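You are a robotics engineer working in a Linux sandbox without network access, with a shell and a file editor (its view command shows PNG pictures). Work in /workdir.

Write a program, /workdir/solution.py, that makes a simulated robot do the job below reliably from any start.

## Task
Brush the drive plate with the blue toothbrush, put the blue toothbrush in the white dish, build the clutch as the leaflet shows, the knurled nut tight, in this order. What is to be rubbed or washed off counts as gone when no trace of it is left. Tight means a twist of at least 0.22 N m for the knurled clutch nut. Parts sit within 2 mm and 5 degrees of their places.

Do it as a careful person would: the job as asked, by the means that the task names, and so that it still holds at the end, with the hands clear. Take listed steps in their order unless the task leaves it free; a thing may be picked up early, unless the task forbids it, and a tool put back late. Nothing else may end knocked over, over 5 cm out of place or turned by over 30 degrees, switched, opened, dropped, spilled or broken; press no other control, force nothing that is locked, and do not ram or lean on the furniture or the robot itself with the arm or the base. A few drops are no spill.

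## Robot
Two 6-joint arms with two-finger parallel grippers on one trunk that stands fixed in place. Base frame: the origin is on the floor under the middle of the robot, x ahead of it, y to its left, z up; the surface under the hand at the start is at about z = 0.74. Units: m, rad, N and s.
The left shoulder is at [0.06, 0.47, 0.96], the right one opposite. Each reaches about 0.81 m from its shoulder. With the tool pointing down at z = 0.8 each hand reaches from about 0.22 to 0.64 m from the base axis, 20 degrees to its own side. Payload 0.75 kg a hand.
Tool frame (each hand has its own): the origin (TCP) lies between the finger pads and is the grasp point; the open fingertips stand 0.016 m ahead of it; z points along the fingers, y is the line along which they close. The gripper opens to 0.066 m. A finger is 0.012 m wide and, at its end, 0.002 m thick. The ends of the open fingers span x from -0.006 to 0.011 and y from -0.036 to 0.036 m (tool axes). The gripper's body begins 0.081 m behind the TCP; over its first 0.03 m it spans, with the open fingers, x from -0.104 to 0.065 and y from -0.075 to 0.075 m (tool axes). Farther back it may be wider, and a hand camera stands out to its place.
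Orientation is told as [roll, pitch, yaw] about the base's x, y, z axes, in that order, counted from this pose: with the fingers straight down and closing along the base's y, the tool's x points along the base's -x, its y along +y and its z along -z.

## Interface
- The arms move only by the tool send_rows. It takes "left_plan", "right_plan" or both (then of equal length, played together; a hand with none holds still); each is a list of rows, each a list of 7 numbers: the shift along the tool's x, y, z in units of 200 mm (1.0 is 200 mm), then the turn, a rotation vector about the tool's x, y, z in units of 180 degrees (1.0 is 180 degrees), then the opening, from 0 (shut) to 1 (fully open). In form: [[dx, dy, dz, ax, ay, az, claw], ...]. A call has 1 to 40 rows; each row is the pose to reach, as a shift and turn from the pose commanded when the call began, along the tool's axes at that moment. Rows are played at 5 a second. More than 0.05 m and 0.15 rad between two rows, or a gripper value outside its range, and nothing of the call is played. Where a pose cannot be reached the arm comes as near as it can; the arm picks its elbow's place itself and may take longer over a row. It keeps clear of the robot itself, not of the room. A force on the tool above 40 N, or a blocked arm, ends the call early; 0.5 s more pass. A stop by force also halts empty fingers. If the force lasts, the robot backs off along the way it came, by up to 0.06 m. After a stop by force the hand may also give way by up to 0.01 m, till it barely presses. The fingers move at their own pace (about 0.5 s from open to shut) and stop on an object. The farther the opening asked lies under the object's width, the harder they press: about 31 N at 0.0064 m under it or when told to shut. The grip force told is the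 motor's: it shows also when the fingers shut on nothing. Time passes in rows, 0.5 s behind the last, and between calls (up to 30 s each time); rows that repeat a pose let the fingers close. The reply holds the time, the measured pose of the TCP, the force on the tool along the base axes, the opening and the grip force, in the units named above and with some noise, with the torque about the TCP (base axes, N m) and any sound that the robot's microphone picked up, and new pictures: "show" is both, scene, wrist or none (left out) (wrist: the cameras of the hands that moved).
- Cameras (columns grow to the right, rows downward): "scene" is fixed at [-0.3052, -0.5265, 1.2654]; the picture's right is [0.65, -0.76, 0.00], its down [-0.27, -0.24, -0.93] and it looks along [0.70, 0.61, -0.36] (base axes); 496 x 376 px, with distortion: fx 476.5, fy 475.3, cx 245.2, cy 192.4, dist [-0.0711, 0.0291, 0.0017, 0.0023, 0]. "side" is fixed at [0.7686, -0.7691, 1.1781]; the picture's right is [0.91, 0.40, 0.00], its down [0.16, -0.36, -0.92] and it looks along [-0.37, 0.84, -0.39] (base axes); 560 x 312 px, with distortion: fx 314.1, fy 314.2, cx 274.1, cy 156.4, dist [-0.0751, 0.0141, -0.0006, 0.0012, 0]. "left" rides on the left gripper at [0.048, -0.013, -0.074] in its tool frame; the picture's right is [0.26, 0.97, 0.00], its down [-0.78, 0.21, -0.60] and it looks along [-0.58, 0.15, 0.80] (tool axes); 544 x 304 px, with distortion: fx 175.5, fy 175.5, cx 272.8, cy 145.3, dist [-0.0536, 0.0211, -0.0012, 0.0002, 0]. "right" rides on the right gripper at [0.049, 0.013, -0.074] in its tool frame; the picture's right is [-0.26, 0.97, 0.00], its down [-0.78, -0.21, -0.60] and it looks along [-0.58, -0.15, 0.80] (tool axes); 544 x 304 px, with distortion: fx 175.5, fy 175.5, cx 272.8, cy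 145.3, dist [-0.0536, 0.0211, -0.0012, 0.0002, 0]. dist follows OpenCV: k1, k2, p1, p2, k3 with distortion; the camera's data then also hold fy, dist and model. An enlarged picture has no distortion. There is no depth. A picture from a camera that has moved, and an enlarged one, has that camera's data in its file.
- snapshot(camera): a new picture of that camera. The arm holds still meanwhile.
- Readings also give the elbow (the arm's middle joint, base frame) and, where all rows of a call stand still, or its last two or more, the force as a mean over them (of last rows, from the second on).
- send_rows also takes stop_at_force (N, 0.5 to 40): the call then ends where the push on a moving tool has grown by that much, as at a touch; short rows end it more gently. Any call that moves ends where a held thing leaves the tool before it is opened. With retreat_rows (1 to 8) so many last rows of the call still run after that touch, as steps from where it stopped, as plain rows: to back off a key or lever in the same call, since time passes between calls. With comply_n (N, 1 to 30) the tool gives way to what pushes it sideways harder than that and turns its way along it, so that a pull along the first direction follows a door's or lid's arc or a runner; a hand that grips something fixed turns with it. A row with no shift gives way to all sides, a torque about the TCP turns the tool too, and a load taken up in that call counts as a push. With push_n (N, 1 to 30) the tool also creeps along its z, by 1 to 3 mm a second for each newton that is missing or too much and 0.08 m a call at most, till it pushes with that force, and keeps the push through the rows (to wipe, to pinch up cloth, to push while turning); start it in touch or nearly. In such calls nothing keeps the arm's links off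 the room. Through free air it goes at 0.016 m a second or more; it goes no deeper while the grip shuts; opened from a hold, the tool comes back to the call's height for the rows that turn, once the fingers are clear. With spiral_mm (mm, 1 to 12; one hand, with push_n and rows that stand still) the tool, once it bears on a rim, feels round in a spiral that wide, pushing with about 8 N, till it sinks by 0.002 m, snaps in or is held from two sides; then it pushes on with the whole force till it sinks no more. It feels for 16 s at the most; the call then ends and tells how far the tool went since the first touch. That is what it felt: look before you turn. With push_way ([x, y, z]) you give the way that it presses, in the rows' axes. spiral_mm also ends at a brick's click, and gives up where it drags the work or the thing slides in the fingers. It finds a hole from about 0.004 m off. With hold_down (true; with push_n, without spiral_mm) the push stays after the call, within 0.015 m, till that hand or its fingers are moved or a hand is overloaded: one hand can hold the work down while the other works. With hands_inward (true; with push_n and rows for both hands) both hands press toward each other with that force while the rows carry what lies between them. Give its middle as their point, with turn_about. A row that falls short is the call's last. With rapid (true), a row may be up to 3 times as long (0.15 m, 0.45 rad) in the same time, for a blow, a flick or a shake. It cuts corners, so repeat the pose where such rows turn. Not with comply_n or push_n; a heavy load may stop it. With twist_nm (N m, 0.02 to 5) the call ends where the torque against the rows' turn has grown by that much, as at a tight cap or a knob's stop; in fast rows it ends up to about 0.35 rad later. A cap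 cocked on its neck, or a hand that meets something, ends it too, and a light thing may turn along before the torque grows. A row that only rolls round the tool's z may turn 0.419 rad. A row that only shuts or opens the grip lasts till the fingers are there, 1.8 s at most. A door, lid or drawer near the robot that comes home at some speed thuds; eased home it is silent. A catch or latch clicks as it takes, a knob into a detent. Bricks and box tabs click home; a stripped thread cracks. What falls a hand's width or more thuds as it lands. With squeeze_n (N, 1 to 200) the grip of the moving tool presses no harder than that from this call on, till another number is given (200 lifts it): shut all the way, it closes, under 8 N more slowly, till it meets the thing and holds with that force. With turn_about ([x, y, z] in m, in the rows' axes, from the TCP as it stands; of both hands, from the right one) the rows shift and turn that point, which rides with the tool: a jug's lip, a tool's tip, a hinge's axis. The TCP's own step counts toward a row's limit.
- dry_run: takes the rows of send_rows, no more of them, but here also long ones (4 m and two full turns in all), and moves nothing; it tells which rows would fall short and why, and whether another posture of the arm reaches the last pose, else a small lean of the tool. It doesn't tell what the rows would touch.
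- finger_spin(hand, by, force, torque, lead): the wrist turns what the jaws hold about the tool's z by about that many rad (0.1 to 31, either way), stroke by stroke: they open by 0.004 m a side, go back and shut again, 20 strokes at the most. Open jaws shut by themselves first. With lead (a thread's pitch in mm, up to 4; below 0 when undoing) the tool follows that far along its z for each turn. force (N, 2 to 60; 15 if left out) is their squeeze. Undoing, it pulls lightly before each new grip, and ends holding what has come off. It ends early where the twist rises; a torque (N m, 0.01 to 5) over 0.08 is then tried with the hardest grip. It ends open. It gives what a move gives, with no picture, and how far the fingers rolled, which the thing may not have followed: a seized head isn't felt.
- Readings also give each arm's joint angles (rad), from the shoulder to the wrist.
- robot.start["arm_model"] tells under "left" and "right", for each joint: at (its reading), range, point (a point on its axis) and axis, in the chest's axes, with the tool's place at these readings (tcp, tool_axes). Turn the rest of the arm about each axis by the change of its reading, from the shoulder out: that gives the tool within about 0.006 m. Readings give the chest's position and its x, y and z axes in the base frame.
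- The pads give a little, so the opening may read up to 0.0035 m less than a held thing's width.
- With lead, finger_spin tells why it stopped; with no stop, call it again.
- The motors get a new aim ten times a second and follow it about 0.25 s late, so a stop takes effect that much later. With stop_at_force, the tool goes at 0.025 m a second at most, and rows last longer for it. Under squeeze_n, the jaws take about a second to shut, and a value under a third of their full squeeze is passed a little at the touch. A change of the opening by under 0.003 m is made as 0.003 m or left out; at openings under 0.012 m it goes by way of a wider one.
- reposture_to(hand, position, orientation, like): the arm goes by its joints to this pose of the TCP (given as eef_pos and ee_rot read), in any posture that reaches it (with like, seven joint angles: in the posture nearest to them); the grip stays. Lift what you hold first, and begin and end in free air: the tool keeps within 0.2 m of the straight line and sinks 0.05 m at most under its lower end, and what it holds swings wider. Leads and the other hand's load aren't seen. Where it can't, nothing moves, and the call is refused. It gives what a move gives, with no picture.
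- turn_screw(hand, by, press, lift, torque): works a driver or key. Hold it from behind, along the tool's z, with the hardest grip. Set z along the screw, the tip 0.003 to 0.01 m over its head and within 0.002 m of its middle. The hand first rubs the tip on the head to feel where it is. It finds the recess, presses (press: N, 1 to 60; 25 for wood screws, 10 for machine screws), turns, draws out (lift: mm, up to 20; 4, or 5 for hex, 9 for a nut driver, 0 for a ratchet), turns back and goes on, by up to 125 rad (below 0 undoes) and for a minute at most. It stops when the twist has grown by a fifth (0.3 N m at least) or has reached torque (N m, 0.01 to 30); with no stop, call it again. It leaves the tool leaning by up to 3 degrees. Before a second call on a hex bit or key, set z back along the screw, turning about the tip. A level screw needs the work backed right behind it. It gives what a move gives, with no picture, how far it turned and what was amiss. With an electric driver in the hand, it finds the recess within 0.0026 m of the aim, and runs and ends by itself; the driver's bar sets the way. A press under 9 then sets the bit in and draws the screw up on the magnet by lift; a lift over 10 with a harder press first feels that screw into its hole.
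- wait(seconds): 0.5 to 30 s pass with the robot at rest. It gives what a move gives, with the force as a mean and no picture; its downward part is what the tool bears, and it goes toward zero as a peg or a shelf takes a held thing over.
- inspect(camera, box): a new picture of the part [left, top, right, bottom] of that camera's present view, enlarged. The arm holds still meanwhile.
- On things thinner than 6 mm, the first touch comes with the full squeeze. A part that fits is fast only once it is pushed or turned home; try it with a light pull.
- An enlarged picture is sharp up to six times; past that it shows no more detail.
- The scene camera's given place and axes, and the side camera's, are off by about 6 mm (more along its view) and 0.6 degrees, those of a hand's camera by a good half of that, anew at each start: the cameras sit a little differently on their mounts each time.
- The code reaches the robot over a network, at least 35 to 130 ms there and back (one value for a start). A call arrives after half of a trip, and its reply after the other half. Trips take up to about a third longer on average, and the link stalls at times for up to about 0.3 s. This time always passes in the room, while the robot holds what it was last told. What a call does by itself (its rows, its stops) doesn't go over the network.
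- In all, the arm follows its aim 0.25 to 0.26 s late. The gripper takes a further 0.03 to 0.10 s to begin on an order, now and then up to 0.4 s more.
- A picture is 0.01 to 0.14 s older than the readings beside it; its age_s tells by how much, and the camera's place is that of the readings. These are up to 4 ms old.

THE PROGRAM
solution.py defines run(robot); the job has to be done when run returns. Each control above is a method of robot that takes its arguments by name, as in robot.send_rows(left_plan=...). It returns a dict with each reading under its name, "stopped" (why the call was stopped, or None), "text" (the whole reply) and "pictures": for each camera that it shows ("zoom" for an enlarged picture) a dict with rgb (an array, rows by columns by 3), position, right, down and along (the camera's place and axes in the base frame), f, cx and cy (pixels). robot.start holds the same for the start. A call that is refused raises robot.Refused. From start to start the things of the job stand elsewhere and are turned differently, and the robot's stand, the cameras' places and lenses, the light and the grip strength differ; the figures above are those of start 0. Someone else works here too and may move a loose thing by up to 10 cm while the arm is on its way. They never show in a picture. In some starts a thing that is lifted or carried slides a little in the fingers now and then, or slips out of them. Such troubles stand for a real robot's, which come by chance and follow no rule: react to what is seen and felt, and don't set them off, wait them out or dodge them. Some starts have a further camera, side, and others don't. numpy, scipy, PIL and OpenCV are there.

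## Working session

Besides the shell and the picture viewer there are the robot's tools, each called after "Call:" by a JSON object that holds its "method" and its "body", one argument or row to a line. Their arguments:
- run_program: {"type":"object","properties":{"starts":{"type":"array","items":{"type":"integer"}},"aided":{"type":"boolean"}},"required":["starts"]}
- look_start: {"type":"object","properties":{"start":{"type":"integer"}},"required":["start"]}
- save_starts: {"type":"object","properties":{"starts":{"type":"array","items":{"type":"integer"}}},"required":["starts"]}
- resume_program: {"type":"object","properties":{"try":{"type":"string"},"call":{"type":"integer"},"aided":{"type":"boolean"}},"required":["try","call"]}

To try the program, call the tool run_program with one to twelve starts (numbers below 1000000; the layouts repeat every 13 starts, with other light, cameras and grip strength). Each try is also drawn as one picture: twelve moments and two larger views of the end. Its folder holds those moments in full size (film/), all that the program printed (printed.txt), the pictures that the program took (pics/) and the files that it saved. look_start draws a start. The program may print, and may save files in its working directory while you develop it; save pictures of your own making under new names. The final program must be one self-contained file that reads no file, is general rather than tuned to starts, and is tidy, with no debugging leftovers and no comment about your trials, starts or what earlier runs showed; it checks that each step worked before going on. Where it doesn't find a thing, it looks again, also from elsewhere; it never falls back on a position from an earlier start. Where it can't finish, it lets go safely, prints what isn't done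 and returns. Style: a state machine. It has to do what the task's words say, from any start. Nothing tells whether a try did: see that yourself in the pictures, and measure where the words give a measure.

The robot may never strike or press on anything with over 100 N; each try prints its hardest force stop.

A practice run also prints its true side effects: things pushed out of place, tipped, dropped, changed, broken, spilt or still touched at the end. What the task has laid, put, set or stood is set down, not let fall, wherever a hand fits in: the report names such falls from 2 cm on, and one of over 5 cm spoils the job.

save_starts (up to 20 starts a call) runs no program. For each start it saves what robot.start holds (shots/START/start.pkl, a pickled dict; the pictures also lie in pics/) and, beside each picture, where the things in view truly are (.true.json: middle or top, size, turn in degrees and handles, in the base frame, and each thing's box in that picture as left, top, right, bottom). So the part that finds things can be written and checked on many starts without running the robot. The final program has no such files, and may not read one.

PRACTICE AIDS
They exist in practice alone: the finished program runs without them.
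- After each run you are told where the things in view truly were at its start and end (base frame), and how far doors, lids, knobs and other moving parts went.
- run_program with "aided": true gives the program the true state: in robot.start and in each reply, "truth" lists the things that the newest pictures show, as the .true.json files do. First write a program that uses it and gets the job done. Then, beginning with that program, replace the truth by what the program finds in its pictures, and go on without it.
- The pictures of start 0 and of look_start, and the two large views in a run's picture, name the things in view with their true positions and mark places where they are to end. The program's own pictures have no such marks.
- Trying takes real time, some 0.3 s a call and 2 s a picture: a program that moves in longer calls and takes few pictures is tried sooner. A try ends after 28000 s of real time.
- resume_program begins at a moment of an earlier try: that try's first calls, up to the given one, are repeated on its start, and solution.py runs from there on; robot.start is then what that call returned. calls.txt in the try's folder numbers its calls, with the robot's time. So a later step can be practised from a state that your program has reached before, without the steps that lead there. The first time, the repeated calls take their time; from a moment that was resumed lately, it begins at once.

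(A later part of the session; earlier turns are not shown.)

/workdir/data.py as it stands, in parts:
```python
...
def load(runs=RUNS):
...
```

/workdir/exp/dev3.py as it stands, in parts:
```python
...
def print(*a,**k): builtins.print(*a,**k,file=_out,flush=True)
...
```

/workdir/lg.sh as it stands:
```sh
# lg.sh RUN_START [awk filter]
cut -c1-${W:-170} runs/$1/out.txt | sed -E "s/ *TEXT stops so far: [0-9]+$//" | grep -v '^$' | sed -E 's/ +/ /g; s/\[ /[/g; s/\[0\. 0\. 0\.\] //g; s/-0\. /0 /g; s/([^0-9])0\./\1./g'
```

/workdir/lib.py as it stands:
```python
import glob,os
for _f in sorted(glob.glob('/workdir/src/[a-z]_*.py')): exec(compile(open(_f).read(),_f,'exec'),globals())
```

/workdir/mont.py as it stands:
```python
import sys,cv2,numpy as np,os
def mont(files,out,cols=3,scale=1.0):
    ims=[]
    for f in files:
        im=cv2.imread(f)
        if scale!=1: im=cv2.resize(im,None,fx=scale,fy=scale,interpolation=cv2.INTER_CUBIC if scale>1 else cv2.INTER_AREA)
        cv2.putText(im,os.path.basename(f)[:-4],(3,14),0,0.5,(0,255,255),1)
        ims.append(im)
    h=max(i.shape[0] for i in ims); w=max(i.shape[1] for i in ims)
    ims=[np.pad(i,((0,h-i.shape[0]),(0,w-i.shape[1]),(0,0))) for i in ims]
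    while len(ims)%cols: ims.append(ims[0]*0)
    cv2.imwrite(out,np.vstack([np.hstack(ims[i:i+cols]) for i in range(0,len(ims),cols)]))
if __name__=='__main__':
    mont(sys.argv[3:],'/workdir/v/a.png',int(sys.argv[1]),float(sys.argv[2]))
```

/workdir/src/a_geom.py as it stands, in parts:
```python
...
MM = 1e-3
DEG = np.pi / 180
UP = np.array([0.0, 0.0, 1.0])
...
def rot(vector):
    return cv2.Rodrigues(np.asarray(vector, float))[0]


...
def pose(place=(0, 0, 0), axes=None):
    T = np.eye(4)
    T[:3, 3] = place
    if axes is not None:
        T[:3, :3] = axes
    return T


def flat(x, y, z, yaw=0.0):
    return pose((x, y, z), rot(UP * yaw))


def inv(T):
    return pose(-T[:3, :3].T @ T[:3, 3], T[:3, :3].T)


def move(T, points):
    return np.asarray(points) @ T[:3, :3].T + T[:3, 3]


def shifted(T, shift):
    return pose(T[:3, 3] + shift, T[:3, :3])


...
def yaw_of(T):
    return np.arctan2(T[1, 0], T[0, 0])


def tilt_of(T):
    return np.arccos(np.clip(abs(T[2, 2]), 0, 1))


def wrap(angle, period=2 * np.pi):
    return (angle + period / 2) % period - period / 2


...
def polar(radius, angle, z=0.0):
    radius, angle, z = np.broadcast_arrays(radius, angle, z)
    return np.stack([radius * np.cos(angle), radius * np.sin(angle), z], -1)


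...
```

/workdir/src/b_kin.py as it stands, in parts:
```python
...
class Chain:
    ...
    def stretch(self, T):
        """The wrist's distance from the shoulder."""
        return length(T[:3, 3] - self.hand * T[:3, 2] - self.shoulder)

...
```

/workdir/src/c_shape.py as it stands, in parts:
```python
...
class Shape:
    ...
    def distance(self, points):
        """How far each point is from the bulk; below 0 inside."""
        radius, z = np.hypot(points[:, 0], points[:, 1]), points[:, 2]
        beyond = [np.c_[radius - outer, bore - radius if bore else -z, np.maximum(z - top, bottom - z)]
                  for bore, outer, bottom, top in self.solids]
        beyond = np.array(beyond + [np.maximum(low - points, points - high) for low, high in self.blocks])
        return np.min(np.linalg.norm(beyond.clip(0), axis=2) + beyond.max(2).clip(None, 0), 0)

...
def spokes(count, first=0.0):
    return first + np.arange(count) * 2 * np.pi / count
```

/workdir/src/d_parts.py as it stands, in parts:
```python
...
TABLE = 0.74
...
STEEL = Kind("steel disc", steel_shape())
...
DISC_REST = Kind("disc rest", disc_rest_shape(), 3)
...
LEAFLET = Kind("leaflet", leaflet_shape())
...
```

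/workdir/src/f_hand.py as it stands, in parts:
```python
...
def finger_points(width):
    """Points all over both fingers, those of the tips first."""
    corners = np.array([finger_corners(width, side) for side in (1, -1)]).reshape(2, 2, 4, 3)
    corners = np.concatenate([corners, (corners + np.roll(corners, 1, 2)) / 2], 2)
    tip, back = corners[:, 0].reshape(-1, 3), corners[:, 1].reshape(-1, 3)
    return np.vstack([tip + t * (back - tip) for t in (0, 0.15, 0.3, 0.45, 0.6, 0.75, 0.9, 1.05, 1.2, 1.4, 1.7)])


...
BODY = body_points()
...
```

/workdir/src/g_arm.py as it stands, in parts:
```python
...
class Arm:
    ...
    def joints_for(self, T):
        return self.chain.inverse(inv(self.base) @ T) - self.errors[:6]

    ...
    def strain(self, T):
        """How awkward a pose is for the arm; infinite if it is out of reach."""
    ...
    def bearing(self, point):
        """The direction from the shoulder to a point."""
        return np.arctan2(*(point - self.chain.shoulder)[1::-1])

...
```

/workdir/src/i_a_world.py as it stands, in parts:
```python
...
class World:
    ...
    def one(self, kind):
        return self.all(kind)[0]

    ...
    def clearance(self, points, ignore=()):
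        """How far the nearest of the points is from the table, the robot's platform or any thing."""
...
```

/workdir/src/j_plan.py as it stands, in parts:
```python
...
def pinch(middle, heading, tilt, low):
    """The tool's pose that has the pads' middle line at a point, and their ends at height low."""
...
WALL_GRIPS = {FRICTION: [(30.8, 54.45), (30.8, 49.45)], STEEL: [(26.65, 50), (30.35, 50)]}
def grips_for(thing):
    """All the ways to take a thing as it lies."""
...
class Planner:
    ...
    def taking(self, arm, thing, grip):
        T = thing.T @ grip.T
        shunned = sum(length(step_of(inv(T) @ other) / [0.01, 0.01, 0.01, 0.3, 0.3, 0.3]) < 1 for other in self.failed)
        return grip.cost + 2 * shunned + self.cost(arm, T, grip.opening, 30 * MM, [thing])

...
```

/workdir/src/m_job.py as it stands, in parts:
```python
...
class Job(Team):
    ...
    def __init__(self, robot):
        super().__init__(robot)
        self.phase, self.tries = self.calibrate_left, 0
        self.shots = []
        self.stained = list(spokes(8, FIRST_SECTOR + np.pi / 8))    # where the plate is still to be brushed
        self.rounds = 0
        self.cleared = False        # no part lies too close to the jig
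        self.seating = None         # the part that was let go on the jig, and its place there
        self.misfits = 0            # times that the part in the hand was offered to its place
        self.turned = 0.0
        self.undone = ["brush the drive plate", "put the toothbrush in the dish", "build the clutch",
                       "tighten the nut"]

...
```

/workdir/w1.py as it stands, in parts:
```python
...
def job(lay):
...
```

```bash
cd /workdir; for s in 14 16; do echo "### $s"; W=330 sh lg.sh 025_start$s | sed -n '1,/EXPER/p' | grep -vE 'sight drive|sight jig' | sed -E 's/ T\([^)]*\)//; s/ toothbrush//; s/rubcost/c/' | cut -c1-250; done
```

```text
### 14
== calibrate_left t=0 cpu 0 
 mount 1.00 [-2.31 -2.08 1.61]
 mount .99 [-2.25 -1.93 1.38]
 stock False jig(624,78) leafle(793,147) toothb(531,-232) disc r(661,433) fricti(661,433) disc r(718,220) fricti(718,220) disc r(705,-136) steel (705,-136) spring(549,249) drive (477,-89) knurle(454,312) spring(525,163) spring(640,327) spring(534,7) 
== calibrate_right t=93 cpu 7 
 mount 1.00 [2.42 -4.47 -.44]
 mount .98 [2.11 -4.36 -.9 ]
== survey t=204 cpu 10 
 stock True jig(617,68) drive (459,-95) leafle(789,135) dish(591,-349) toothb(496,-244) disc r(658,424) fricti(658,424) disc r(712,210) fricti(712,210) disc r(696,-146) steel (696,-146) spring(544,241) knurle(451,306) spring(448,91) spring(519,154) s
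== take_brush t=204 cpu 14 
 33 sight 1.00 134 [-1.4 .3 .4 0 0 -1.4] d[-1 0 -1] y8/9 t177
 grip right t10 h -17 s.522 w12 
 34 sight .93 66 [-.6 -.1 1.1 0 -.2 . ] d[-2 0 0] y8/9 t177
 take [.2 -.1 -.3] [.3 .2 1.6] w32.0
 closed [-.2 -.2 -1.4] [-1. -.5 1. ] w11.5
 35 hold 1.00 49 [-1.8 .4 1.5 -.3 1.2 . ] w11.5 wide 1.00 d[-3 -1 2] y8/8 t176
== rub t=252 cpu 16 
 37 hold 1.00 48 [-.8 -.2 .5 -.1 .2 . ] w11.5 wide 1.00 d[-3 -2 3] y42/43 t167
 stroke want 18 at 18 r52 skew 0 half 12 c 2.1 t14 h -30 s.529
 2.5:3.0/9/8N 2.5:2.7/11/5N 3.2:2.9/3/3N 1.3:2.9/9/6N 1.3:2.9/10/6N 1.3:2.8/6/6N 1.3:3.1/8/5N
== rub t=297 cpu 16 
 39 hold 1.00 47 [-1.1 -.4 1.8 -.1 1.4 0 ] w11.3 wide 1.00 d[-4 -3 3] y42/42 t166
 stroke want 64 at 63 r52 skew -2 half 12 c 2.2 t15 h 15 s.483
 2.9:3.0/6/4N 2.9:2.8/4/4N 2.9:2.6/2/2N 1.3:2.6/7/3N 1.3:2.8/8/5N 1.3:2.8/2/6N -.5:2.6/15/8N .2:2.8/7/6N .2:2.7/8/5N .2:2.8/8/4N
== rub t=346 cpu 17 
== search t=351 cpu 18 
 43 hold 1.00 48 [-.3 -.1 -3.1 .1 -2.2 0 ] w11.2 wide 1.00 d[-4 -2 4] y43/44 t168
 stroke want 108 at 108 r47 skew -32 half 16 c 1.6 t13 h 30 s.470
 1.4:2.9/8/8N 1.4:2.3/5/4N 1.4:2.4/5/6N 1.4:2.3/3/4N -.0:2.0/7/5N -.0:1.9/4/6N
== rub t=400 cpu 19 
 45 hold 1.00 49 [-.6 -.5 1.4 . .9 .2] w11.2 wide 1.00 d[-3 -2 3] y45/46 t166
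 stroke want 154 at 153 r38 skew 11 half 16 c .7 t14 h -75 s.489
 2.1:2.3/5/6N 2.1:2.1/9/6N 2.1:1.9/5/5N 2.1:1.9/1/5N .9:1.5/3/5N -.1:1.8/7/6N -.1:1.5/5/8N
== rub t=438 cpu 19 
 47 hold 1.00 48 [-1. -.4 1.3 0 1.1 -.1] w11.3 wide 1.00 d[-4 -3 1] y44/45 t165
 stroke want -162 at -162 r47 skew 10 half 12 c 1.8 t15 h -30 s.458
 1.8:2.2/-1/0N .3:2.1/10/6N .3:2.1/6/6N .3:2.3/9/5N .3:2.2/4/6N .3:2.3/7/6N .3:2.4/4/6N
== rub t=478 cpu 20 
 49 hold 1.00 49 [-1.1 -.7 .7 0 .6 .1] w11.3 wide 1.00 d[-4 -3 2] y44/45 t164
 stroke want -116 at -116 r52 skew -11 half 12 c 2.4 t16 h 0 s.487
 3.3:2.2/1/4N 1.8:2.2/3/3N .4:1.9/5/6N .4:2.2/10/7N 1.1:2.1/6/5N 1.1:2.2/6/4N 1.1:2.3/3/2N -.4:2.1/9/6N -.4:2.2/7/5N -.4:2.3/15/8N
== rub t=525 cpu 21 
 51 hold 1.00 48 [-.9 -.4 .9 -.1 .7 . ] w11.2 wide 1.00 d[-4 -2 2] y43/44 t164
 stroke want -71 at -72 r42 skew 23 half 12 c 2.0 t17 h 75 s.559
 1.6:2.3/17/8N 2.3:2.2/3/4N .9:2.3/4/5N .9:2.3/15/9N 1.6:2.1/-0/6N .3:2.4/13/8N 1.0:1.9/6/6N 1.0:2.0/6/10N 1.0:2.0/4/4N
== rub t=568 cpu 22 
 53 hold .92 45 [-1.2 -.2 1.4 -.2 .8 -.2] w11.2 wide .94 d[-3 -3 3] y42/42 t163
 stroke want -26 at -27 r42 skew -3 half 16 c 1.3 t18 h -90 s.578
 2.7:2.7/4/6N 2.7:2.4/6/6N 2.7:2.5/3/3N 1.1:2.5/5/5N 1.1:2.2/6/6N
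== inspect_plate t=598 cpu 22 
 tint nan nan 12 11 nan nan nan nan 7 10 11 11 12 12 13 nan
 tint 14 14 nan nan nan 12 12 11 11 11 12 12 12 12 nan nan
 tint 6 6 7 6 5 4 3 2 1 nan nan nan 0 2 4 5
== stow t=620 cpu 23 
 58 sight dish 1.00 61 [1.3 -6.3 -.3 0 0 -1.3] d[5 -1 6] y-98/-7 tNone
 place t18 h -10 s.552
 59 hold 1.00 49 [-.4 .1 .9 -.1 1.2 .1] w11.2 wide 1.00 d[-4 -1 2] y1/1 t179
 set [1.2 .2 1.9] [-3.3 -1.2 5.7] w11.2
 60 sight .96 129 [0 -1.1 2.4 -.1 -3.7 . ] d[-6 -1 5] y1/1 t176
 61 sight dish 1.00 119 [-6.3 -.5 .8 0 -.1 -.2] d[-2 -1 7] y-98/-7 tNone
== EXPERIMENT t=224
### 16
== calibrate_left t=0 cpu 0 
 mount 1.00 [3.37 -3.9 -4.55]
 mount 1.00 [3.54 -3.72 -4.64]
 stock False jig(565,112) leafle(762,178) toothb(429,-197) disc r(652,303) fricti(652,303) disc r(682,472) fricti(682,472) disc r(640,-70) steel (640,-70) spring(409,108) drive (447,-79) knurle(393,319) spring(598,454) spring(646,391) spring(544,363)
== calibrate_right t=96 cpu 7 
 mount 1.00 [-.92 .63 2.09]
 mount .99 [-1.07 .78 1.84]
== survey t=206 cpu 10 
 stock True jig(571,121) drive (457,-67) leafle(769,198) dish(549,-320) toothb(441,-190) disc r(655,313) fricti(655,313) disc r(682,484) fricti(682,484) disc r(652,-62) steel (652,-62) spring(417,114) knurle(396,325) spring(648,402) spring(547,370) s
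== take_brush t=206 cpu 15 
 33 sight .98 135 [-3.8 .8 .4 . 0 -1.9] d[2 0 -1] y-3/-4 t177
 grip right t10 h -36 s.496 w12 
 34 sight .94 65 [.4 .3 .8 . -.2 0 ] d[3 0 0] y-3/-4 t177
 take [1.2 .6 -.4] [.1 .1 1.9] w32.0
 closed [.7 .5 -.7] [2.1 .5 2. ] w11.4
 35 hold 1.00 48 [-1.6 -.3 . -.1 -.1 .5] w11.4 wide 1.00 d[1 1 1] y-3/-3 t176
== rub t=254 cpu 16 
 37 hold 1.00 47 [.1 .9 -.6 0 -.3 -.1] w11.4 wide 1.00 d[0 -1 0] y46/46 t167
 stroke want 18 at 18 r47 skew -39 half 16 c 1.9 t12 h 44 s.584
 1.7:2.2/2/3N .2:2.1/13/5N .9:2.1/9/5N .9:2.2/8/5N .9:2.2/9/5N .9:2.2/15/6N
== rub t=289 cpu 17 
 39 hold 1.00 47 [-.1 1.2 -.4 0 -.2 -.4] w11.3 wide 1.00 d[0 -1 0] y46/46 t166
 stroke want 64 at 64 r47 skew 9 half 9 c 1.8 t12 h -45 s.578
 3.1:3.5/8/3N 3.1:2.5/11/3N 3.8:2.8/5/3N 3.8:2.7/16/5N 4.5:2.5/2/2N 2.9:2.6/3/2N 1.2:2.7/5/3N 1.2:2.5/10/4N 1.9:2.6/18/7N 2.6:2.6/1/4N .9:2.5/7/4N .9:2.6/2/3N -.7:2.7/8/4N -.7:2.6/8/4N -.7:2.6/8/5N -.7:2.6/14/6N -.0:2.4/16/7N
== rub t=358 cpu 17 
 41 hold 1.00 47 [-.7 .6 0 0 .4 .1] w11.0 wide 1.00 d[0 -2 1] y46/45 t166
 stroke want 108 at 108 r47 skew -6 half 9 c 1.9 t13 h -15 s.541
 1.6:1.8/10/4N 1.6:1.8/10/7N 1.6:1.7/8/4N 1.6:1.7/10/5N 1.6:1.8/9/6N 1.6:1.8/10/6N 1.6:1.8/15/6N 2.3:2.0/10/7N 2.3:1.8/3/5N
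== rub t=405 cpu 18 
 43 hold 1.00 47 [-.4 .8 -.2 . .1 -.1] w11.0 wide 1.00 d[0 -2 1] y46/46 t167
 stroke want 154 at 154 r38 skew 13 half 16 c .8 t13 h -75 s.527
 2.1:1.5/7/6N 2.1:1.2/5/4N 2.1:.8/3/7N 1.4:1.1/-0/3N .7:.8/-0/4N -.0:.8/4/5N -.0:.9/5/5N
== rub t=446 cpu 19 
 45 hold 1.00 48 [-.3 .8 -2.3 -.1 -2.1 -.1] w10.9 wide 1.00 d[0 -2 1] y47/46 t169
 stroke want -162 at -161 r42 skew -9 half 16 c 1.0 t11 h-105 s.542
 2.0:1.2/5/3N 2.0:1.1/5/4N 2.0:.9/2/3N 1.3:.8/1/2N .6:.5/4/6N .6:.5/5/5N .6:.7/2/3N -.1:.5/5/5N -.1:.5/6/8N -.1:.5/7/5N
== rub t=495 cpu 20 
 47 hold 1.00 47 [-.9 .7 0 0 -.2 0 ] w11.1 wide 1.00 d[0 -1 -1] y47/46 t168
 stroke want -116 at -116 r52 skew -35 half 9 c 2.9 t11 h -30 s.538
 1.2:2.7/9/6N 1.2:1.7/8/10N 1.2:1.9/5/5N 1.2:1.8/11/9N 1.9:1.8/8/5N 1.9:2.0/9/6N 1.9:1.9/9/5N 1.9:1.6/9/9N 1.9:1.7/2/4N .8:1.7/9/7N .8:1.7/9/6N
== rub t=550 cpu 20 
 49 hold 1.00 46 [-.2 .6 -.5 -.1 -.1 0 ] w10.9 wide 1.00 d[0 -2 0] y46/46 t168
 stroke want -71 at -71 r52 skew -29 half 9 c 2.8 t11 h -30 s.533
 1.6:1.7/-1/2N .5:1.5/3/4N -.5:1.4/3/4N -1.5:1.3/9/9N -1.5:1.3/12/7N -.8:1.4/11/6N -.1:1.5/8/6N -.1:1.3/7/5N -.1:1.2/8/5N -.1:1.5/5/3N -.1:1.3/10/7N .6:1.4/5/4N
== rub t=602 cpu 21 
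 51 hold 1.00 46 [-.2 .4 -.4 -.1 -.2 .1] w10.9 wide 1.00 d[0 -2 0] y46/45 t168
 stroke want -26 at -27 r47 skew -8 half 9 c 1.9 t11 h -0 s.523
 1.6:1.5/12/4N 2.3:1.6/4/5N 2.3:1.6/12/4N 3.0:1.5/2/4N 2.0:1.5/0/3N 1.0:1.5/11/7N 1.7:1.5/8/6N 1.7:1.6/10/4N 1.7:1.6/4/2N 1.7:1.5/2/3N .7:1.5/6/4N .7:1.6/13/5N 1.4:1.7/11/4N
== inspect_plate t=662 cpu 22 
 tint 12 13 nan nan 14 14 13 11 11 10 8 10 11 13 13 13
 tint nan nan nan 13 14 14 13 12 12 12 13 13 13 14 14 14
 tint 3 3 4 4 4 3 2 1 0 -1 -4 nan -8 -4 -1 1
== stow t=683 cpu 23 
 56 sight dish 1.00 58 [-5. -9.1 2.6 .2 -.1 1.6] d[-4 -5 9] y-106/-16 tNone
 place t11 h -22 s.533
 57 hold 1.00 46 [.9 .2 -1.6 -.1 -1.5 -.1] w10.9 wide 1.00 d[-1 -2 -1] y-8/-9 t179
 set [. 1.1 1.8] [-2.8 -.3 6.5] w10.8
 58 sight .98 130 [-2.3 .4 1.6 .1 -3.2 -.3] d[-4 -3 4] y-8/-9 t176
 59 sight dish 1.00 115 [2. 2.7 -2.1 0 .1 .2] d[-1 -3 7] y-106/-16 tNone
== EXPERIMENT t=225
```

```bash
cd /workdir; for s in 18 22; do echo "### $s"; W=330 sh lg.sh 025_start$s | sed -n '1,/EXPER/p' | grep -vE 'sight drive|sight jig|hold tooth|== rub|stock' | sed -E 's/ T\([^)]*\)//; s/ toothbrush//; s/rubcost/c/; s/ -?[0-9.]+:-?[0-9.]+\/(-?[0-9]+)\/(-?[0-9]+)N/ \1\/\2/g' | cut -c1-150 | tr '\n' '|' | sed 's/stroke want/\n/g; s/== /\n/g'; echo; done; W=400 sh lg.sh 025_start16 | sed -n '/EXPER/,$p' | head -8;  W=900 sh lg.sh 025_start16 | grep 'stock True'
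```

```text
### 18

calibrate_left t=0 cpu 0 | mount .99 [.67 7.75 2.96]| mount 1.00 [.62 7.83 2.87]|
calibrate_right t=98 cpu 7 | mount .85 [-1.35 -1.76 -.44]| mount .97 [-1.1 -1.68 -.51]|
survey t=210 cpu 10 |
take_brush t=210 cpu 15 | 33 sight .97 144 [-2.6 -1. .6 . 0 -1.6] d[2 3 0] y-8/-8 t177| grip right t30 h -49 s.508 w12 | 34 sight .82 50 [-3. .1 .1 0 . .5] d[-1 3 0] y-8/-7 t177| take [-.1 .3 .5] [-3.4 -3.5 3. ] w31.9| closed [.3 1.5 1.1] [-2. -1.9 .2] w11.8| 
 64 at 63 r47 skew 3 half 9 c 1.9 t33 h -31 s.562| 0/3 7/4 8/3 6/3 3/4 9/4 10/4 5/5 8/3| 
 108 at 108 r42 skew -28 half 9 c 2.9 t34 h -16 s.515| 2/2 4/3 2/4 7/5 3/4 7/3 8/4 10/4 2/3 14/7 18/6 12/5 3/5 3/4 15/6 18/6| 
 154 at 166 r42 skew 51 half 16 c 2.6 t35 h -61 s.545| -2/1 7/4 7/4 1/4 1/4 3/5 2/4 10/6 6/6 5/6| 
 -162 at -161 r38 skew 24 half 16 c 1.2 t37 h -61 s.545| -2/2 -4/2 1/4 3/5 3/5 6/7 6/5 8/5 10/6 6/4| 
 -116 at -128 r38 skew 13 half 12 c 1.8 t38 h -45 s.518| -2/2 -3/2 3/4 5/5 7/5 3/6 9/5 8/4 9/6 8/5| 
 -71 at -83 r52 skew -20 half 9 c 4.3 t40 h -30 s.514| -1/2 2/3 10/4 -0/2 4/3 12/5 7/4 7/4 8/5 8/6 4/2 10/5|
turn_plate t=562 cpu 22 |
shift t=562 cpu 22 | grip left t 0 h 72 s.513 w28 | take [-1.2 .4 -1.3] [-.5 .5 1.4] w45.9| closed [-1.5 .4 -1.4] [-2.9 3.6 .6] w30.4| 52 hold drive plate .79 161 [-.3 .1 .3 -.2 -.2 . ] w30.4 wide .78 d[2 3 1] y37/37 t1| 53 hold drive plate .82 168 [.2 -1.1 -.1 .1 .1 -.1] w30.4 wide .82 d[1 3 0] y-120/-120 t1| set [.2 -.1 .1] [1.7 -2.9 4.9] w30.4| 
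 18 at 19 r38 skew 5 half 16 c 1.4 t42 h -60 s.520| -2/2 2/2 5/3 5/2 3/3 2/3 3/5 6/6 5/6 3/5 7/6 6/5| 
 -26 at -26 r38 skew 38 half 16 c 2.0 t43 h -75 s.558| -1/2 -0/2 3/4 0/3 4/6 2/5 3/5 9/7 6/6 12/6 11/6 4/5|
inspect_plate t=748 cpu 32 | tint 9 9 12 13 13 13 13 13 nan nan 16 14 13 12 12 11| tint 11 14 15 14 14 15 15 nan nan 13 13 nan 13 nan 12 11| tint -2 -5 nan -10 -2 1 3 4 4 7 6 6 4 3 1 0|
stow t=770 cpu 33 | 62 sight dish .98 64 [-.8 -.4 0 0 0 -1.3] d[2 3 6] y-115/-25 tNone| place t43 h -55 s.508| set [.9 .9 2.3] [-3.7 -2.6 4.8] w11.2| 64 sight .97 147 [5.2 1.9 -1.3 4.1 -2.2 .7] d[2 2 1] y-33/-33 t176| 65 sight dish 1.00 113 [.3 -.7 .4 . -.1 -.1] d[2 2 6] y-115/-25 tNone|
EXPERIMENT t=641|
### 22

calibrate_left t=0 cpu 0 | mount .99 [.78 2.26 2.18]| mount 1.00 [.74 2.39 2.11]|
calibrate_right t=100 cpu 7 | mount .99 [3.99 -2.01 2.72]| mount .99 [3.87 -1.93 2.58]|
survey t=211 cpu 10 |
take_brush t=211 cpu 14 | 33 sight .32 38 [-31.2 13.1 -.2 . .1 -4.6] d[-26 15 -1] y0/-3 t177|
search t=240 cpu 15 | 35 sight 1.00 136 [-4.3 -.1 3.2 1.4 -.5 1.4] d[2 2 2] y0/-1 t177| grip right t11 h -33 s.499 w12 | 36 sight .99 68 [.9 1.2 .2 -.2 -.1 .1] d[2 3 2] y0/0 t177| take [-1. -.3 -.6] [.5 .7 1.4] w32.0| closed [-1.3 -.4 -.8] [-.2 -1.1 -.2] w11.0| 
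 18 at 18 r47 skew 9 half 9 c 1.6 t13 h -45 s.540| 9/7 10/4 11/5 9/5 9/4 7/4 8/6 8/5 12/6| 
 64 at 64 r52 skew -5 half 12 c 2.2 t14 h -15 s.496| 11/6 6/5 5/3 2/4 7/5 6/6 9/5 8/5| 
 108 at 108 r47 skew -7 half 9 c 1.7 t15 h 30 s.464| 8/6 7/7 6/4 5/6 7/6 4/4 13/8| 
 154 at 154 r38 skew 7 half 16 c 1.0 t15 h -90 s.497| 5/7 3/7 6/5 5/8 10/8| 
 -162 at -173 r42 skew 18 half 16 c 1.4 t17 h -45 s.454| 2/3 -4/2 4/6 8/5 8/7 5/4 10/8| 
 -116 at -128 r47 skew 0 half 9 c 2.6 t18 h -15 s.459| 2/4 8/7 9/6 12/8 7/10 9/6 10/6 6/4 9/6 10/6| 
 -71 at -59 r42 skew 23 half 9 c 2.5 t19 h 75 s.555| 9/6 3/6 12/9 13/7 10/5 17/10 7/4 16/8 10/5 4/5| 
 -26 at -26 r42 skew -5 half 9 c 1.3 t20 h 75 s.566| 6/3 17/7 4/3 1/4 12/8 4/5 6/4 14/6 15/6 2/4 9/4 14/7 6/4|
inspect_plate t=636 cpu 24 | tint nan nan 13 12 12 nan nan nan 9 10 12 13 13 13 15 15| tint nan 15 nan nan nan nan 12 10 12 13 13 13 13 13 12 nan| tint 5 6 7 6 6 5 4 1 1 nan -1 -2 -2 -1 1 3|
stow t=657 cpu 25 | 58 sight dish 1.00 61 [-.3 -3.3 -1.5 -.1 .1 2.2] d[4 1 5] y-64/26 tNone| place t20 h 12 s.411| set [.8 1.1 2.4] [-4.7 -1.7 6.5] w11.3| 60 sight .99 140 [1.2 .3 1.2 .1 -3. -.1] d[-1 -2 3] y34/34 t176| 61 sight dish 1.00 104 [-2.7 -.4 .6 0 0 -.2] d[2 -1 5] y-64/26 tNone|
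EXPERIMENT t=230|
== EXPERIMENT t=225
== shift t=706 cpu 24 
Trouble: the steel disc is out of reach.
== recover t=706 cpu 26 
== EXPERIMENT t=225
== shift t=709 cpu 26 
Trouble: the steel disc is out of reach.
== recover t=709 cpu 27 
 stock True jig(571,121) drive (457,-67) leafle(769,198) dish(549,-320) toothb(441,-190) disc r(655,313) fricti(655,313) disc r(682,484) fricti(682,484) disc r(652,-62) steel (652,-62) spring(417,114) knurle(396,325) spring(648,402) spring(547,370) spring(495,241) spring(547,234) spring(600,463) spring(427,370) spring(709,150)
```

```bash
cd /workdir; python3 mont.py 4 0.6 $(for s in 14 16 18 22; do ls runs/025_start$s/d*_sight_driveplate.jpg | head -1; done) $(for s in 14 16 18 22; do n=$(grep -B12 '== stow' runs/025_start$s/out.txt | grep 'sight drive' | tail -2 | head -1 | awk '{printf "%03d",$1}'); ls runs/025_start$s/d${n}_*.jpg; done)
```

```text
(no output)
```

View /workdir/v/a.png

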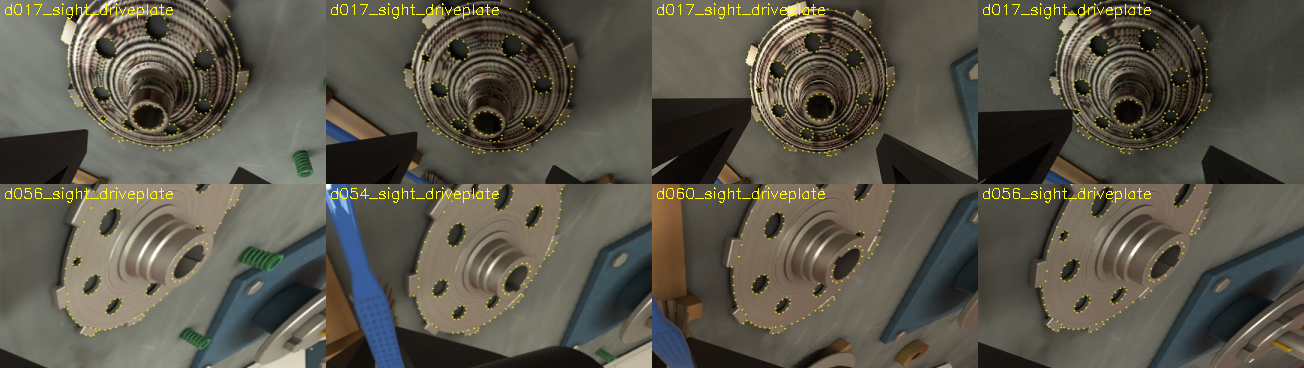

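```bash
cd /workdir; cat > w2.py <<'EOF'
from w1 import *
for lay in (1,3,7,8):
    j=job(lay); w=j.world; st=w.one(STEEL); h=j.right
    if lay==3:
        E=pickle.load(open('runs/025_start16/log.pkl','rb'))['errors']; print(np.r_[E['right'][:6]/DEG,E['right'][6:9]*1e3])
        h.errors=E['right']; w.one(LEAFLET).T=flat(.769,.198,TABLE,0)@pose(axes=rot([0,.436,0]))
    for yaw in (yaw_of(st.T),0,.25,.5,.75):
        st.T=flat(*st.T[:3,3],yaw); R=[]
        for g in grips_for(st):
            T=st.T@g.T; R.append((j.planner.taking(h,st,g),tilt_of(T)/DEG,g.width*1e3,g.flush,h.chain.stretch(inv(h.base)@T)*1e3,h.chain.stretch(inv(h.base)@shifted(T,UP*.03))*1e3,w.clearance(move(T,BODY))*1e3))
        R.sort(); print(lay,round(yaw/DEG),[np.round(r,1).tolist() for r in R[:2]])
EOF
python3 w2.py
```

```text
1 -104 [[4.6, 45.0, 23.4, 1.0, 566.0, 564.3, 29.7], [5.9, 45.0, 19.7, 1.0, 565.6, 563.8, 29.7]]
1 0 [[3.3, 45.0, 19.7, 0.0, 569.0, 567.2, 19.7], [4.9, 45.0, 23.4, 1.0, 569.4, 567.7, 29.7]]
1 14 [[4.7, 45.0, 23.4, 1.0, 565.7, 563.9, 29.7], [5.8, 45.0, 19.7, 1.0, 565.2, 563.5, 28.7]]
1 29 [[5.9, 45.0, 19.7, 1.0, 570.4, 568.7, 29.7], [inf, 0.0, 19.7, 0.0, 679.2, 680.2, 76.8]]
1 43 [[4.8, 45.0, 23.4, 1.0, 565.5, 563.8, 27.7], [5.7, 45.0, 19.7, 1.0, 565.0, 563.3, 29.7]]
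[-0.9 -0.4  0.3  1.4  0.2  0.3  0.  -0.  -1.8]
3 -66 [[2.9, 45.0, 23.4, 0.0, 567.8, 566.1, 28.5], [5.6, 45.0, 19.7, 1.0, 567.2, 565.6, 27.7]]
3 0 [[5.3, 45.0, 19.7, 1.0, 569.6, 568.0, 29.7], [inf, 0.0, 19.7, 1.0, 676.8, 678.0, 76.0]]
3 14 [[3.6, 45.0, 19.7, 0.0, 567.6, 565.9, 28.5], [4.9, 45.0, 23.4, 1.0, 568.0, 566.4, 27.2]]
3 29 [[3.9, 45.0, 19.7, 0.0, 569.4, 567.7, 28.5], [4.4, 45.0, 23.4, 1.0, 569.7, 568.1, 29.7]]
3 43 [[2.5, 45.0, 23.4, 0.0, 568.8, 567.1, 28.5], [3.9, 45.0, 19.7, 0.0, 568.3, 566.6, 27.5]]
7 -84 [[0.2, 10.0, 23.4, 0.0, 568.6, 569.7, 55.4], [0.3, 18.0, 23.4, 0.0, 544.4, 545.3, 44.9]]
7 0 [[1.2, 10.0, 19.7, 0.0, 566.0, 567.2, 55.8], [1.3, 18.0, 19.7, 0.0, 543.6, 544.4, 46.4]]
7 14 [[1.2, 10.0, 19.7, 0.0, 571.0, 572.1, 58.0], [1.2, 18.0, 19.7, 0.0, 544.9, 545.8, 46.4]]
7 29 [[0.2, 10.0, 23.4, 0.0, 566.8, 568.0, 56.9], [0.3, 18.0, 23.4, 0.0, 544.9, 545.7, 47.8]]
7 43 [[0.2, 10.0, 23.4, 0.0, 571.1, 572.2, 57.2], [0.2, 18.0, 23.4, 0.0, 545.3, 546.1, 45.7]]
8 -103 [[1.0, 30.0, 23.4, 0.0, 568.0, 568.0, 47.0], [1.0, 25.0, 23.4, 0.0, 578.1, 578.4, 55.4]]
8 0 [[1.6, 25.0, 19.7, 0.0, 570.0, 570.4, 45.5], [1.8, 30.0, 19.7, 0.0, 557.0, 556.9, 39.2]]
8 14 [[1.0, 30.0, 23.4, 0.0, 570.8, 570.7, 48.6], [1.1, 25.0, 23.4, 0.0, 580.1, 580.5, 56.3]]
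8 29 [[0.7, 25.0, 23.4, 0.0, 571.6, 571.9, 47.4], [0.8, 30.0, 23.4, 0.0, 558.8, 558.8, 41.6]]
8 43 [[2.1, 30.0, 19.7, 0.0, 570.7, 570.7, 48.9], [2.1, 25.0, 19.7, 0.0, 579.7, 580.1, 56.3]]
```

```bash
cd /workdir; grep -hE 'sight (disc rest|steel disc)' runs/025_start14/out.txt | head -3 | cut -c1-150; cat > w3.py <<'EOF'
from lib import *
import pickle
for r in ('025_start14','025_start22','025_start18'):
    L=pickle.load(open(f'runs/{r}/log.pkl','rb'))['log']
    for e in L:
        if e['tag']=='sight_disc rest': T=e['cam']@e['Ts'][0]; print(r,np.round(T[:3,3]*1e3),round(yaw_of(T)/DEG),round(yaw_of(e['prior'])/DEG),round(e['share'],2))
EOF
python3 w3.py
```

```text
  62 sight steel disc 0.92 293 [-0.9  0.  -0.1  0.1 -0.1 16.6]  T(697,-146,15) d[-2  0  0] y-104/17 t0
  63 sight disc rest 0.55 50 [-1.8 -0.2 -0.2  0.1 -0.   8.6]  
  64 sight steel disc 0.91 268 [-0.   0.2  0.   0.1 -0.1 -0. ]  T(697,-146,15) d[-2  0  0] y-104/17 t0
025_start14 [ 695. -148.  740.] 77 68 0.55
025_start22 [590. -98. 740.] 83 78 0.58
025_start18 [604.  54. 740.] 118 116 0.67
```

```bash
cd /workdir; cat > w2.py <<'EOF'
from w1 import *
for lay in (1,3):
    j=job(lay); w=j.world; st=w.one(STEEL); h=j.right; home=h.bearing(st.middle); print(lay,'home %.0f'%(home/DEG))
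    for index,angle in enumerate(spokes(12)):
        inner,outer=np.array(WALL_GRIPS[STEEL][index%2])*MM; middle=polar((inner+outer)/2,angle,STEEL.height/2)
        for heading in (angle+np.pi/2,angle-np.pi/2):
            hd=wrap(heading+yaw_of(st.T)-home)/DEG
            if abs(hd)>65: continue
            row=[]
            for tilt in (35,40,45,50,55):
                T=st.T@pinch(middle,heading,tilt*DEG,-1.2*MM); q=h.joints_for(T); op=outer-inner+.012
                tips=move(T,np.r_[finger_points(op),finger_points(outer-inner)]); d=DISC_REST.shape.distance(move(inv(st.rest.T),tips)).min()
                row.append('%d:s%.0f st%.1f q4 %.2f r%.1f b%.0f'%(tilt,h.chain.stretch(T)*1e3,h.strain(T),q[4],d*1e3,w.clearance(move(T,BODY))*1e3))
            print('  pos %4.0f'%(wrap(angle+yaw_of(st.T)-home)/DEG),'tooth' if index%2==0 else 'betw ','h%4.0f'%hd,' | '.join(row[1:4]))
EOF
python3 w2.py
```

```text
1 home 27
  pos -131 tooth h -41 40:s594 stinf q4 0.89 r12.6 b31 | 45:s585 stinf q4 0.81 r12.6 b21 | 50:s578 stinf q4 0.76 r11.0 b12
  pos -101 betw  h -11 40:s578 stinf q4 0.52 r-1.2 b36 | 45:s566 st1.3 q4 0.36 r-1.2 b28 | 50:s555 stinf q4 0.22 r-1.2 b20
  pos  -71 tooth h  19 40:s608 stinf q4 0.90 r0.8 b36 | 45:s597 stinf q4 0.66 r0.6 b27 | 50:s587 stinf q4 0.53 r0.3 b20
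  pos  -41 betw  h  49 40:s671 stinf q4 1.20 r-1.2 b36 | 45:s665 stinf q4 1.17 r-1.2 b28 | 50:s660 stinf q4 1.14 r-1.2 b20
  pos   49 tooth h -41 40:s651 stinf q4 1.11 r12.6 b30 | 45:s643 stinf q4 1.06 r12.6 b25 | 50:s637 stinf q4 1.02 r11.0 b17
  pos   79 betw  h -11 40:s597 stinf q4 0.68 r-1.2 b36 | 45:s585 stinf q4 0.50 r-1.2 b28 | 50:s574 stinf q4 0.37 r-1.0 b20
  pos  109 tooth h  19 40:s578 stinf q4 0.57 r0.9 b36 | 45:s566 st1.1 q4 0.44 r1.1 b28 | 50:s556 st1.9 q4 0.34 r1.4 b20
  pos  139 betw  h  49 40:s603 stinf q4 1.08 r-1.2 b25 | 45:s596 stinf q4 0.99 r-1.2 b19 | 50:s591 stinf q4 0.94 r-1.2 b12
3 home 35
  pos -101 tooth h -11 40:s581 stinf q4 0.53 r12.6 b36 | 45:s568 st1.3 q4 0.37 r12.6 b28 | 50:s557 stinf q4 0.23 r11.0 b20
  pos  -71 betw  h  19 40:s611 stinf q4 0.91 r-1.2 b36 | 45:s600 stinf q4 0.70 r-1.2 b28 | 50:s590 stinf q4 0.56 r-1.2 b20
  pos  -41 tooth h  49 40:s672 stinf q4 1.20 r0.8 b36 | 45:s666 stinf q4 1.17 r0.6 b28 | 50:s661 stinf q4 1.14 r0.3 b20
  pos   49 betw  h -41 40:s654 stinf q4 1.11 r-1.2 b8 | 45:s646 stinf q4 1.06 r-1.2 b7 | 50:s640 stinf q4 1.02 r-1.2 b6
  pos   79 tooth h -11 40:s598 stinf q4 0.69 r12.6 b36 | 45:s586 stinf q4 0.51 r12.6 b28 | 50:s575 stinf q4 0.37 r11.0 b20
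  pos  109 betw  h  19 40:s580 stinf q4 0.58 r-1.2 b32 | 45:s567 st1.1 q4 0.44 r-1.2 b27 | 50:s557 st1.9 q4 0.35 r-1.0 b20
  pos  139 tooth h  49 40:s607 stinf q4 1.16 r0.9 b36 | 45:s600 stinf q4 1.02 r1.1 b28 | 50:s595 stinf q4 0.96 r1.4 b20
  pos -131 betw  h -41 40:s594 stinf q4 0.89 r-1.2 b36 | 45:s585 stinf q4 0.80 r-1.2 b28 | 50:s578 stinf q4 0.76 r-1.0 b20
```

```bash
cd /workdir; sed -i "s|row.append('%d:s%.0f st%.1f q4 %.2f r%.1f b%.0f'%(tilt,h.chain.stretch(T)\*1e3,h.strain(T),q\[4\],|row.append('%d:s%.0f st%.1f q3 %.2f q5 %.2f r%.1f b%.0f'%(tilt,h.chain.stretch(T)*1e3,h.strain(T),q[3],q[5],|" w2.py; python3 w2.py | head -9; python3 - <<'EOF'
import pickle,numpy as np
s=pickle.load(open('/workdir/shots/0/start.pkl','rb')); print(np.round(s['arm_model']['right']['range'],2).tolist())
EOF
```

```text
1 home 27
  pos -131 tooth h -41 40:s594 stinf q3 -0.64 q5 1.12 r12.6 b31 | 45:s585 stinf q3 -0.80 q5 1.28 r12.6 b21 | 50:s578 stinf q3 -0.98 q5 1.45 r11.0 b12
  pos -101 betw  h -11 40:s578 stinf q3 -0.22 q5 0.31 r-1.2 b36 | 45:s566 st1.3 q3 -0.35 q5 0.45 r-1.2 b28 | 50:s555 stinf q3 -0.66 q5 0.76 r-1.2 b20
  pos  -71 tooth h  19 40:s608 stinf q3 0.37 q5 -0.61 r0.8 b36 | 45:s597 stinf q3 0.55 q5 -0.80 r0.6 b27 | 50:s587 stinf q3 0.77 q5 -1.03 r0.3 b20
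  pos  -41 betw  h  49 40:s671 stinf q3 0.64 q5 -1.19 r-1.2 b36 | 45:s665 stinf q3 0.74 q5 -1.25 r-1.2 b28 | 50:s660 stinf q3 0.84 q5 -1.32 r-1.2 b20
  pos   49 tooth h -41 40:s651 stinf q3 -0.59 q5 1.05 r12.6 b30 | 45:s643 stinf q3 -0.69 q5 1.12 r12.6 b25 | 50:s637 stinf q3 -0.80 q5 1.20 r11.0 b17
  pos   79 betw  h -11 40:s597 stinf q3 -0.30 q5 0.47 r-1.2 b36 | 45:s585 stinf q3 -0.46 q5 0.63 r-1.2 b28 | 50:s574 stinf q3 -0.71 q5 0.88 r-1.0 b20
  pos  109 tooth h  19 40:s578 stinf q3 0.41 q5 -0.62 r0.9 b36 | 45:s566 st1.1 q3 0.62 q5 -0.83 r1.1 b28 | 50:s556 st1.9 q3 0.94 q5 -1.15 r1.4 b20
  pos  139 betw  h  49 40:s603 stinf q3 0.65 q5 -1.20 r-1.2 b25 | 45:s596 stinf q3 0.79 q5 -1.34 r-1.2 b19 | 50:s591 stinf q3 0.94 q5 -1.48 r-1.2 b12
[[-3.05, 3.05], [-1.82, 1.22], [0.0, 0.0], [0.03, 3.11], [-3.05, 3.05], [-1.83, 2.2], [-3.05, 3.05]]
```

```bash
cd /workdir; cat > w3.py <<'EOF'
from lib import *
import pickle,glob
for f in sorted(glob.glob('runs/02[0-5]*/log.pkl')):
    try: M=pickle.load(open(f,'rb'))['moves']
    except Exception as e: continue
    b=max(M,key=lambda m:m['route'][:,1].max()); print(f[5:17],'%.3f'%b['route'][:,1].max(),b['ok'],'%.3f'%max(m['q'][1] for m in M),end=' | ')
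EOF
python3 w3.py; grep -l dry_run exp/*.py old/* 2>/dev/null
```

```text
(no output)
```

```bash
cd /workdir; for r in runs/02[0-5]_*; do awk -v r=${r:5} '/EXPERIMENT/{e++} /TRIAL/{exit} /grip .* w(19|20|23|24)/{g=$0; getline; n=0; while(n<12 && (getline l)>0){ if(l~/hold (steel|fric)|Trouble/){print r,g,"=>",l; break} n++}}' $r/out.txt; done | sed -E 's/ +/ /g; s/T\(.*//; s/wide.*//; s/ grip//; s/=> [0-9]+ hold//; s/\[.*( [-0-9.]+) *\]/yaw\1/; s/_start/ /' | cut -c1-110
```

```text
024 104 cost 0.1 left t10 h 10 s0.543 w24  friction disc 0.47 0.98 163 yaw -0.6 w23.3 
024 104 cost 3.1 left t40 h 29 s0.568 w23  steel disc 0.38 0.94 177 yaw -0.1 w22.2 
024 104 cost 2.5 left t18 h 15 s0.475 w20 flush => Trouble: the fingers missed the steel disc.
024 104 cost 2.2 left t 1 h 18 s0.538 w20 flush  steel disc 0.50 0.91 170 yaw 15.3 w17.0 
024 104 cost 0.2 left t10 h -39 s0.455 w19  friction disc 0.33 0.92 132 yaw -5.2 w17.0 
024 104 cost 0.3 left t 0 h 1 s0.458 w19  friction disc 0.49 0.96 132 yaw 2.8 w17.8 
024 111 cost 0.1 left t10 h 15 s0.513 w24  friction disc 0.49 0.93 124 yaw 0.3 w23.2 
024 111 cost 2.2 left t10 h 35 s0.521 w20 flush => Trouble: the steel disc slipped out of the hand.
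024 111 cost 2.2 left t10 h -26 s0.508 w20 flush => Trouble: the steel disc slipped out of the hand.
024 111 cost 2.3 left t 0 h -2 s0.465 w20 flush  steel disc 0.51 0.85 162 yaw -0.4 w19.2 
024 111 cost 0.2 left t10 h 20 s0.471 w24  friction disc 0.48 0.97 162 yaw -0. w23.2 
025 14 right t45 h 17 s0.564 w23 flush  steel disc 0.85 164 yaw 0.4 w22.1 
025 18 left t30 h 3 s0.579 w23 flush  steel disc 0.96 147 yaw -0.1 w22.3 
025 22 right t18 h -39 s0.575 w23  steel disc 0.88 144 yaw -0. w22.1 
```

View /workdir/runs/025_start14/film.png

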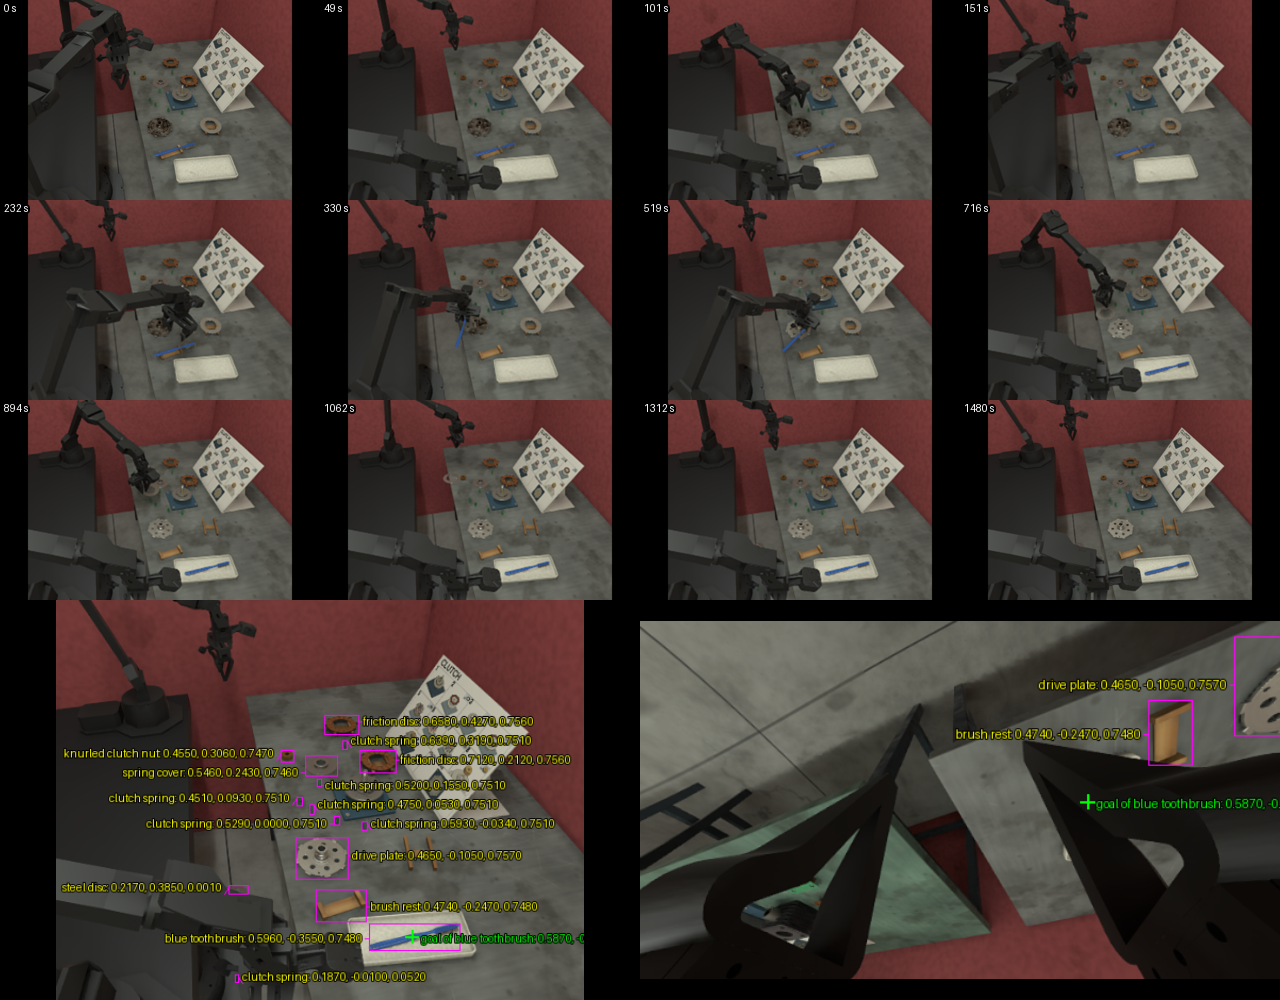

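```bash
cd /workdir; sed -n '/EXPER/,$p' runs/025_start14/out.txt | grep 'sight steel' | grep -oE 'T\([^)]*\)|t[0-9]+$' | tr '\n' ' '; cat o5.py | head -30
```

```text
T(697,-146,15) t0 T(697,-146,15) t0 T(415,13,1) t0 T(415,13,1) t0 T(410,19,1) t0 T(410,19,1) t0 T(405,17,1) t0 T(405,17,1) t0 T(405,18,1) t0 T(405,18,1) t0 T(407,25,1) t0 T(407,25,1) t0 T(406,26,1) t0 T(406,26,1) t0 T(407,26,1) t0 T(407,26,1) t0 T(406,25,1) t0 T(406,25,1) t0 T(383,327,1) t0 T(383,327,1) t0 T(383,327,1) t0 T(384,326,1) t0 T(384,326,1) t0 T(385,326,1) t0 T(385,326,1) t0 T(386,326,1) t0 T(386,326,1) t0 T(217,385,-739) t180 from lib import *
import pickle,warnings,sys; warnings.simplefilter('ignore')
np.set_printoptions(precision=2,suppress=True,linewidth=170)
def view_of(e):
    t=e['told']; v=View(dict(rgb=e['rgb'],f=e['f'],cx=e['c'][0],cy=e['c'][1],position=t[:3,3],right=t[:3,0],down=t[:3,1],along=t[:3,2])); v.q=e['q']; mask_fingers(v,e['width'],e['M']); return v
def log(r): return pickle.load(open(f'/workdir/runs/{r}/log.pkl','rb'))['log']
def ortho(v,T,z=6.15,half=66,res=.3,hide=True):
    g=np.arange(-half,half,res); X,Y=np.meshgrid(g,-g); P=np.stack([X,Y,X*0+z],-1)*MM; px=v.pixels(move(T,P))
    im=v.sample(px,v.rgb.astype(np.float32)); im[~v.open_at(px)]=np.nan
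    if hide: im[PLATE.shape.hides(P.reshape(-1,3)+UP*.003,inv(T)[:3,3],.002).reshape(X.shape)]=np.nan
    return im
def nb(a,s):
    m=np.isfinite(a).astype(np.float32); return np.where(m>0,cv2.GaussianBlur(np.nan_to_num(a),(0,0),s)/cv2.GaussianBlur(m,(0,0),s),np.nan)
g=np.arange(-66,66,.3); X,Y=np.meshgrid(g,-g); RR=np.hypot(X,Y); ring=(RR>26)&(RR<56)
if __name__=='__main__':
    rows=[[],[]]
    for r in sys.argv[1:]:
        E=[e for e in log(r) if e['tag'] in('sight_drive plate','watch')][:8]; O=[ortho(view_of(e),e['Ts'][0]) for e in E]
        m=np.nanmedian([a/np.nanmean(a[ring],0) for a in O],0); rows[0].append(np.nan_to_num(m*110))
        c=np.nanmedian([(lambda c:c-np.nanmedian(c[ring]))(np.log(nb(a,5)[...,0]+3)-np.log(nb(a,5)[...,2]+3)) for a in O],0); rows[1].append(np.nan_to_num(128+700*c)[...,None]*np.ones(3))
    cv2.imwrite('v/a.png',np.vstack([np.hstack(r) for r in rows])[:,:,::-1].clip(0,255).astype(np.uint8))
```

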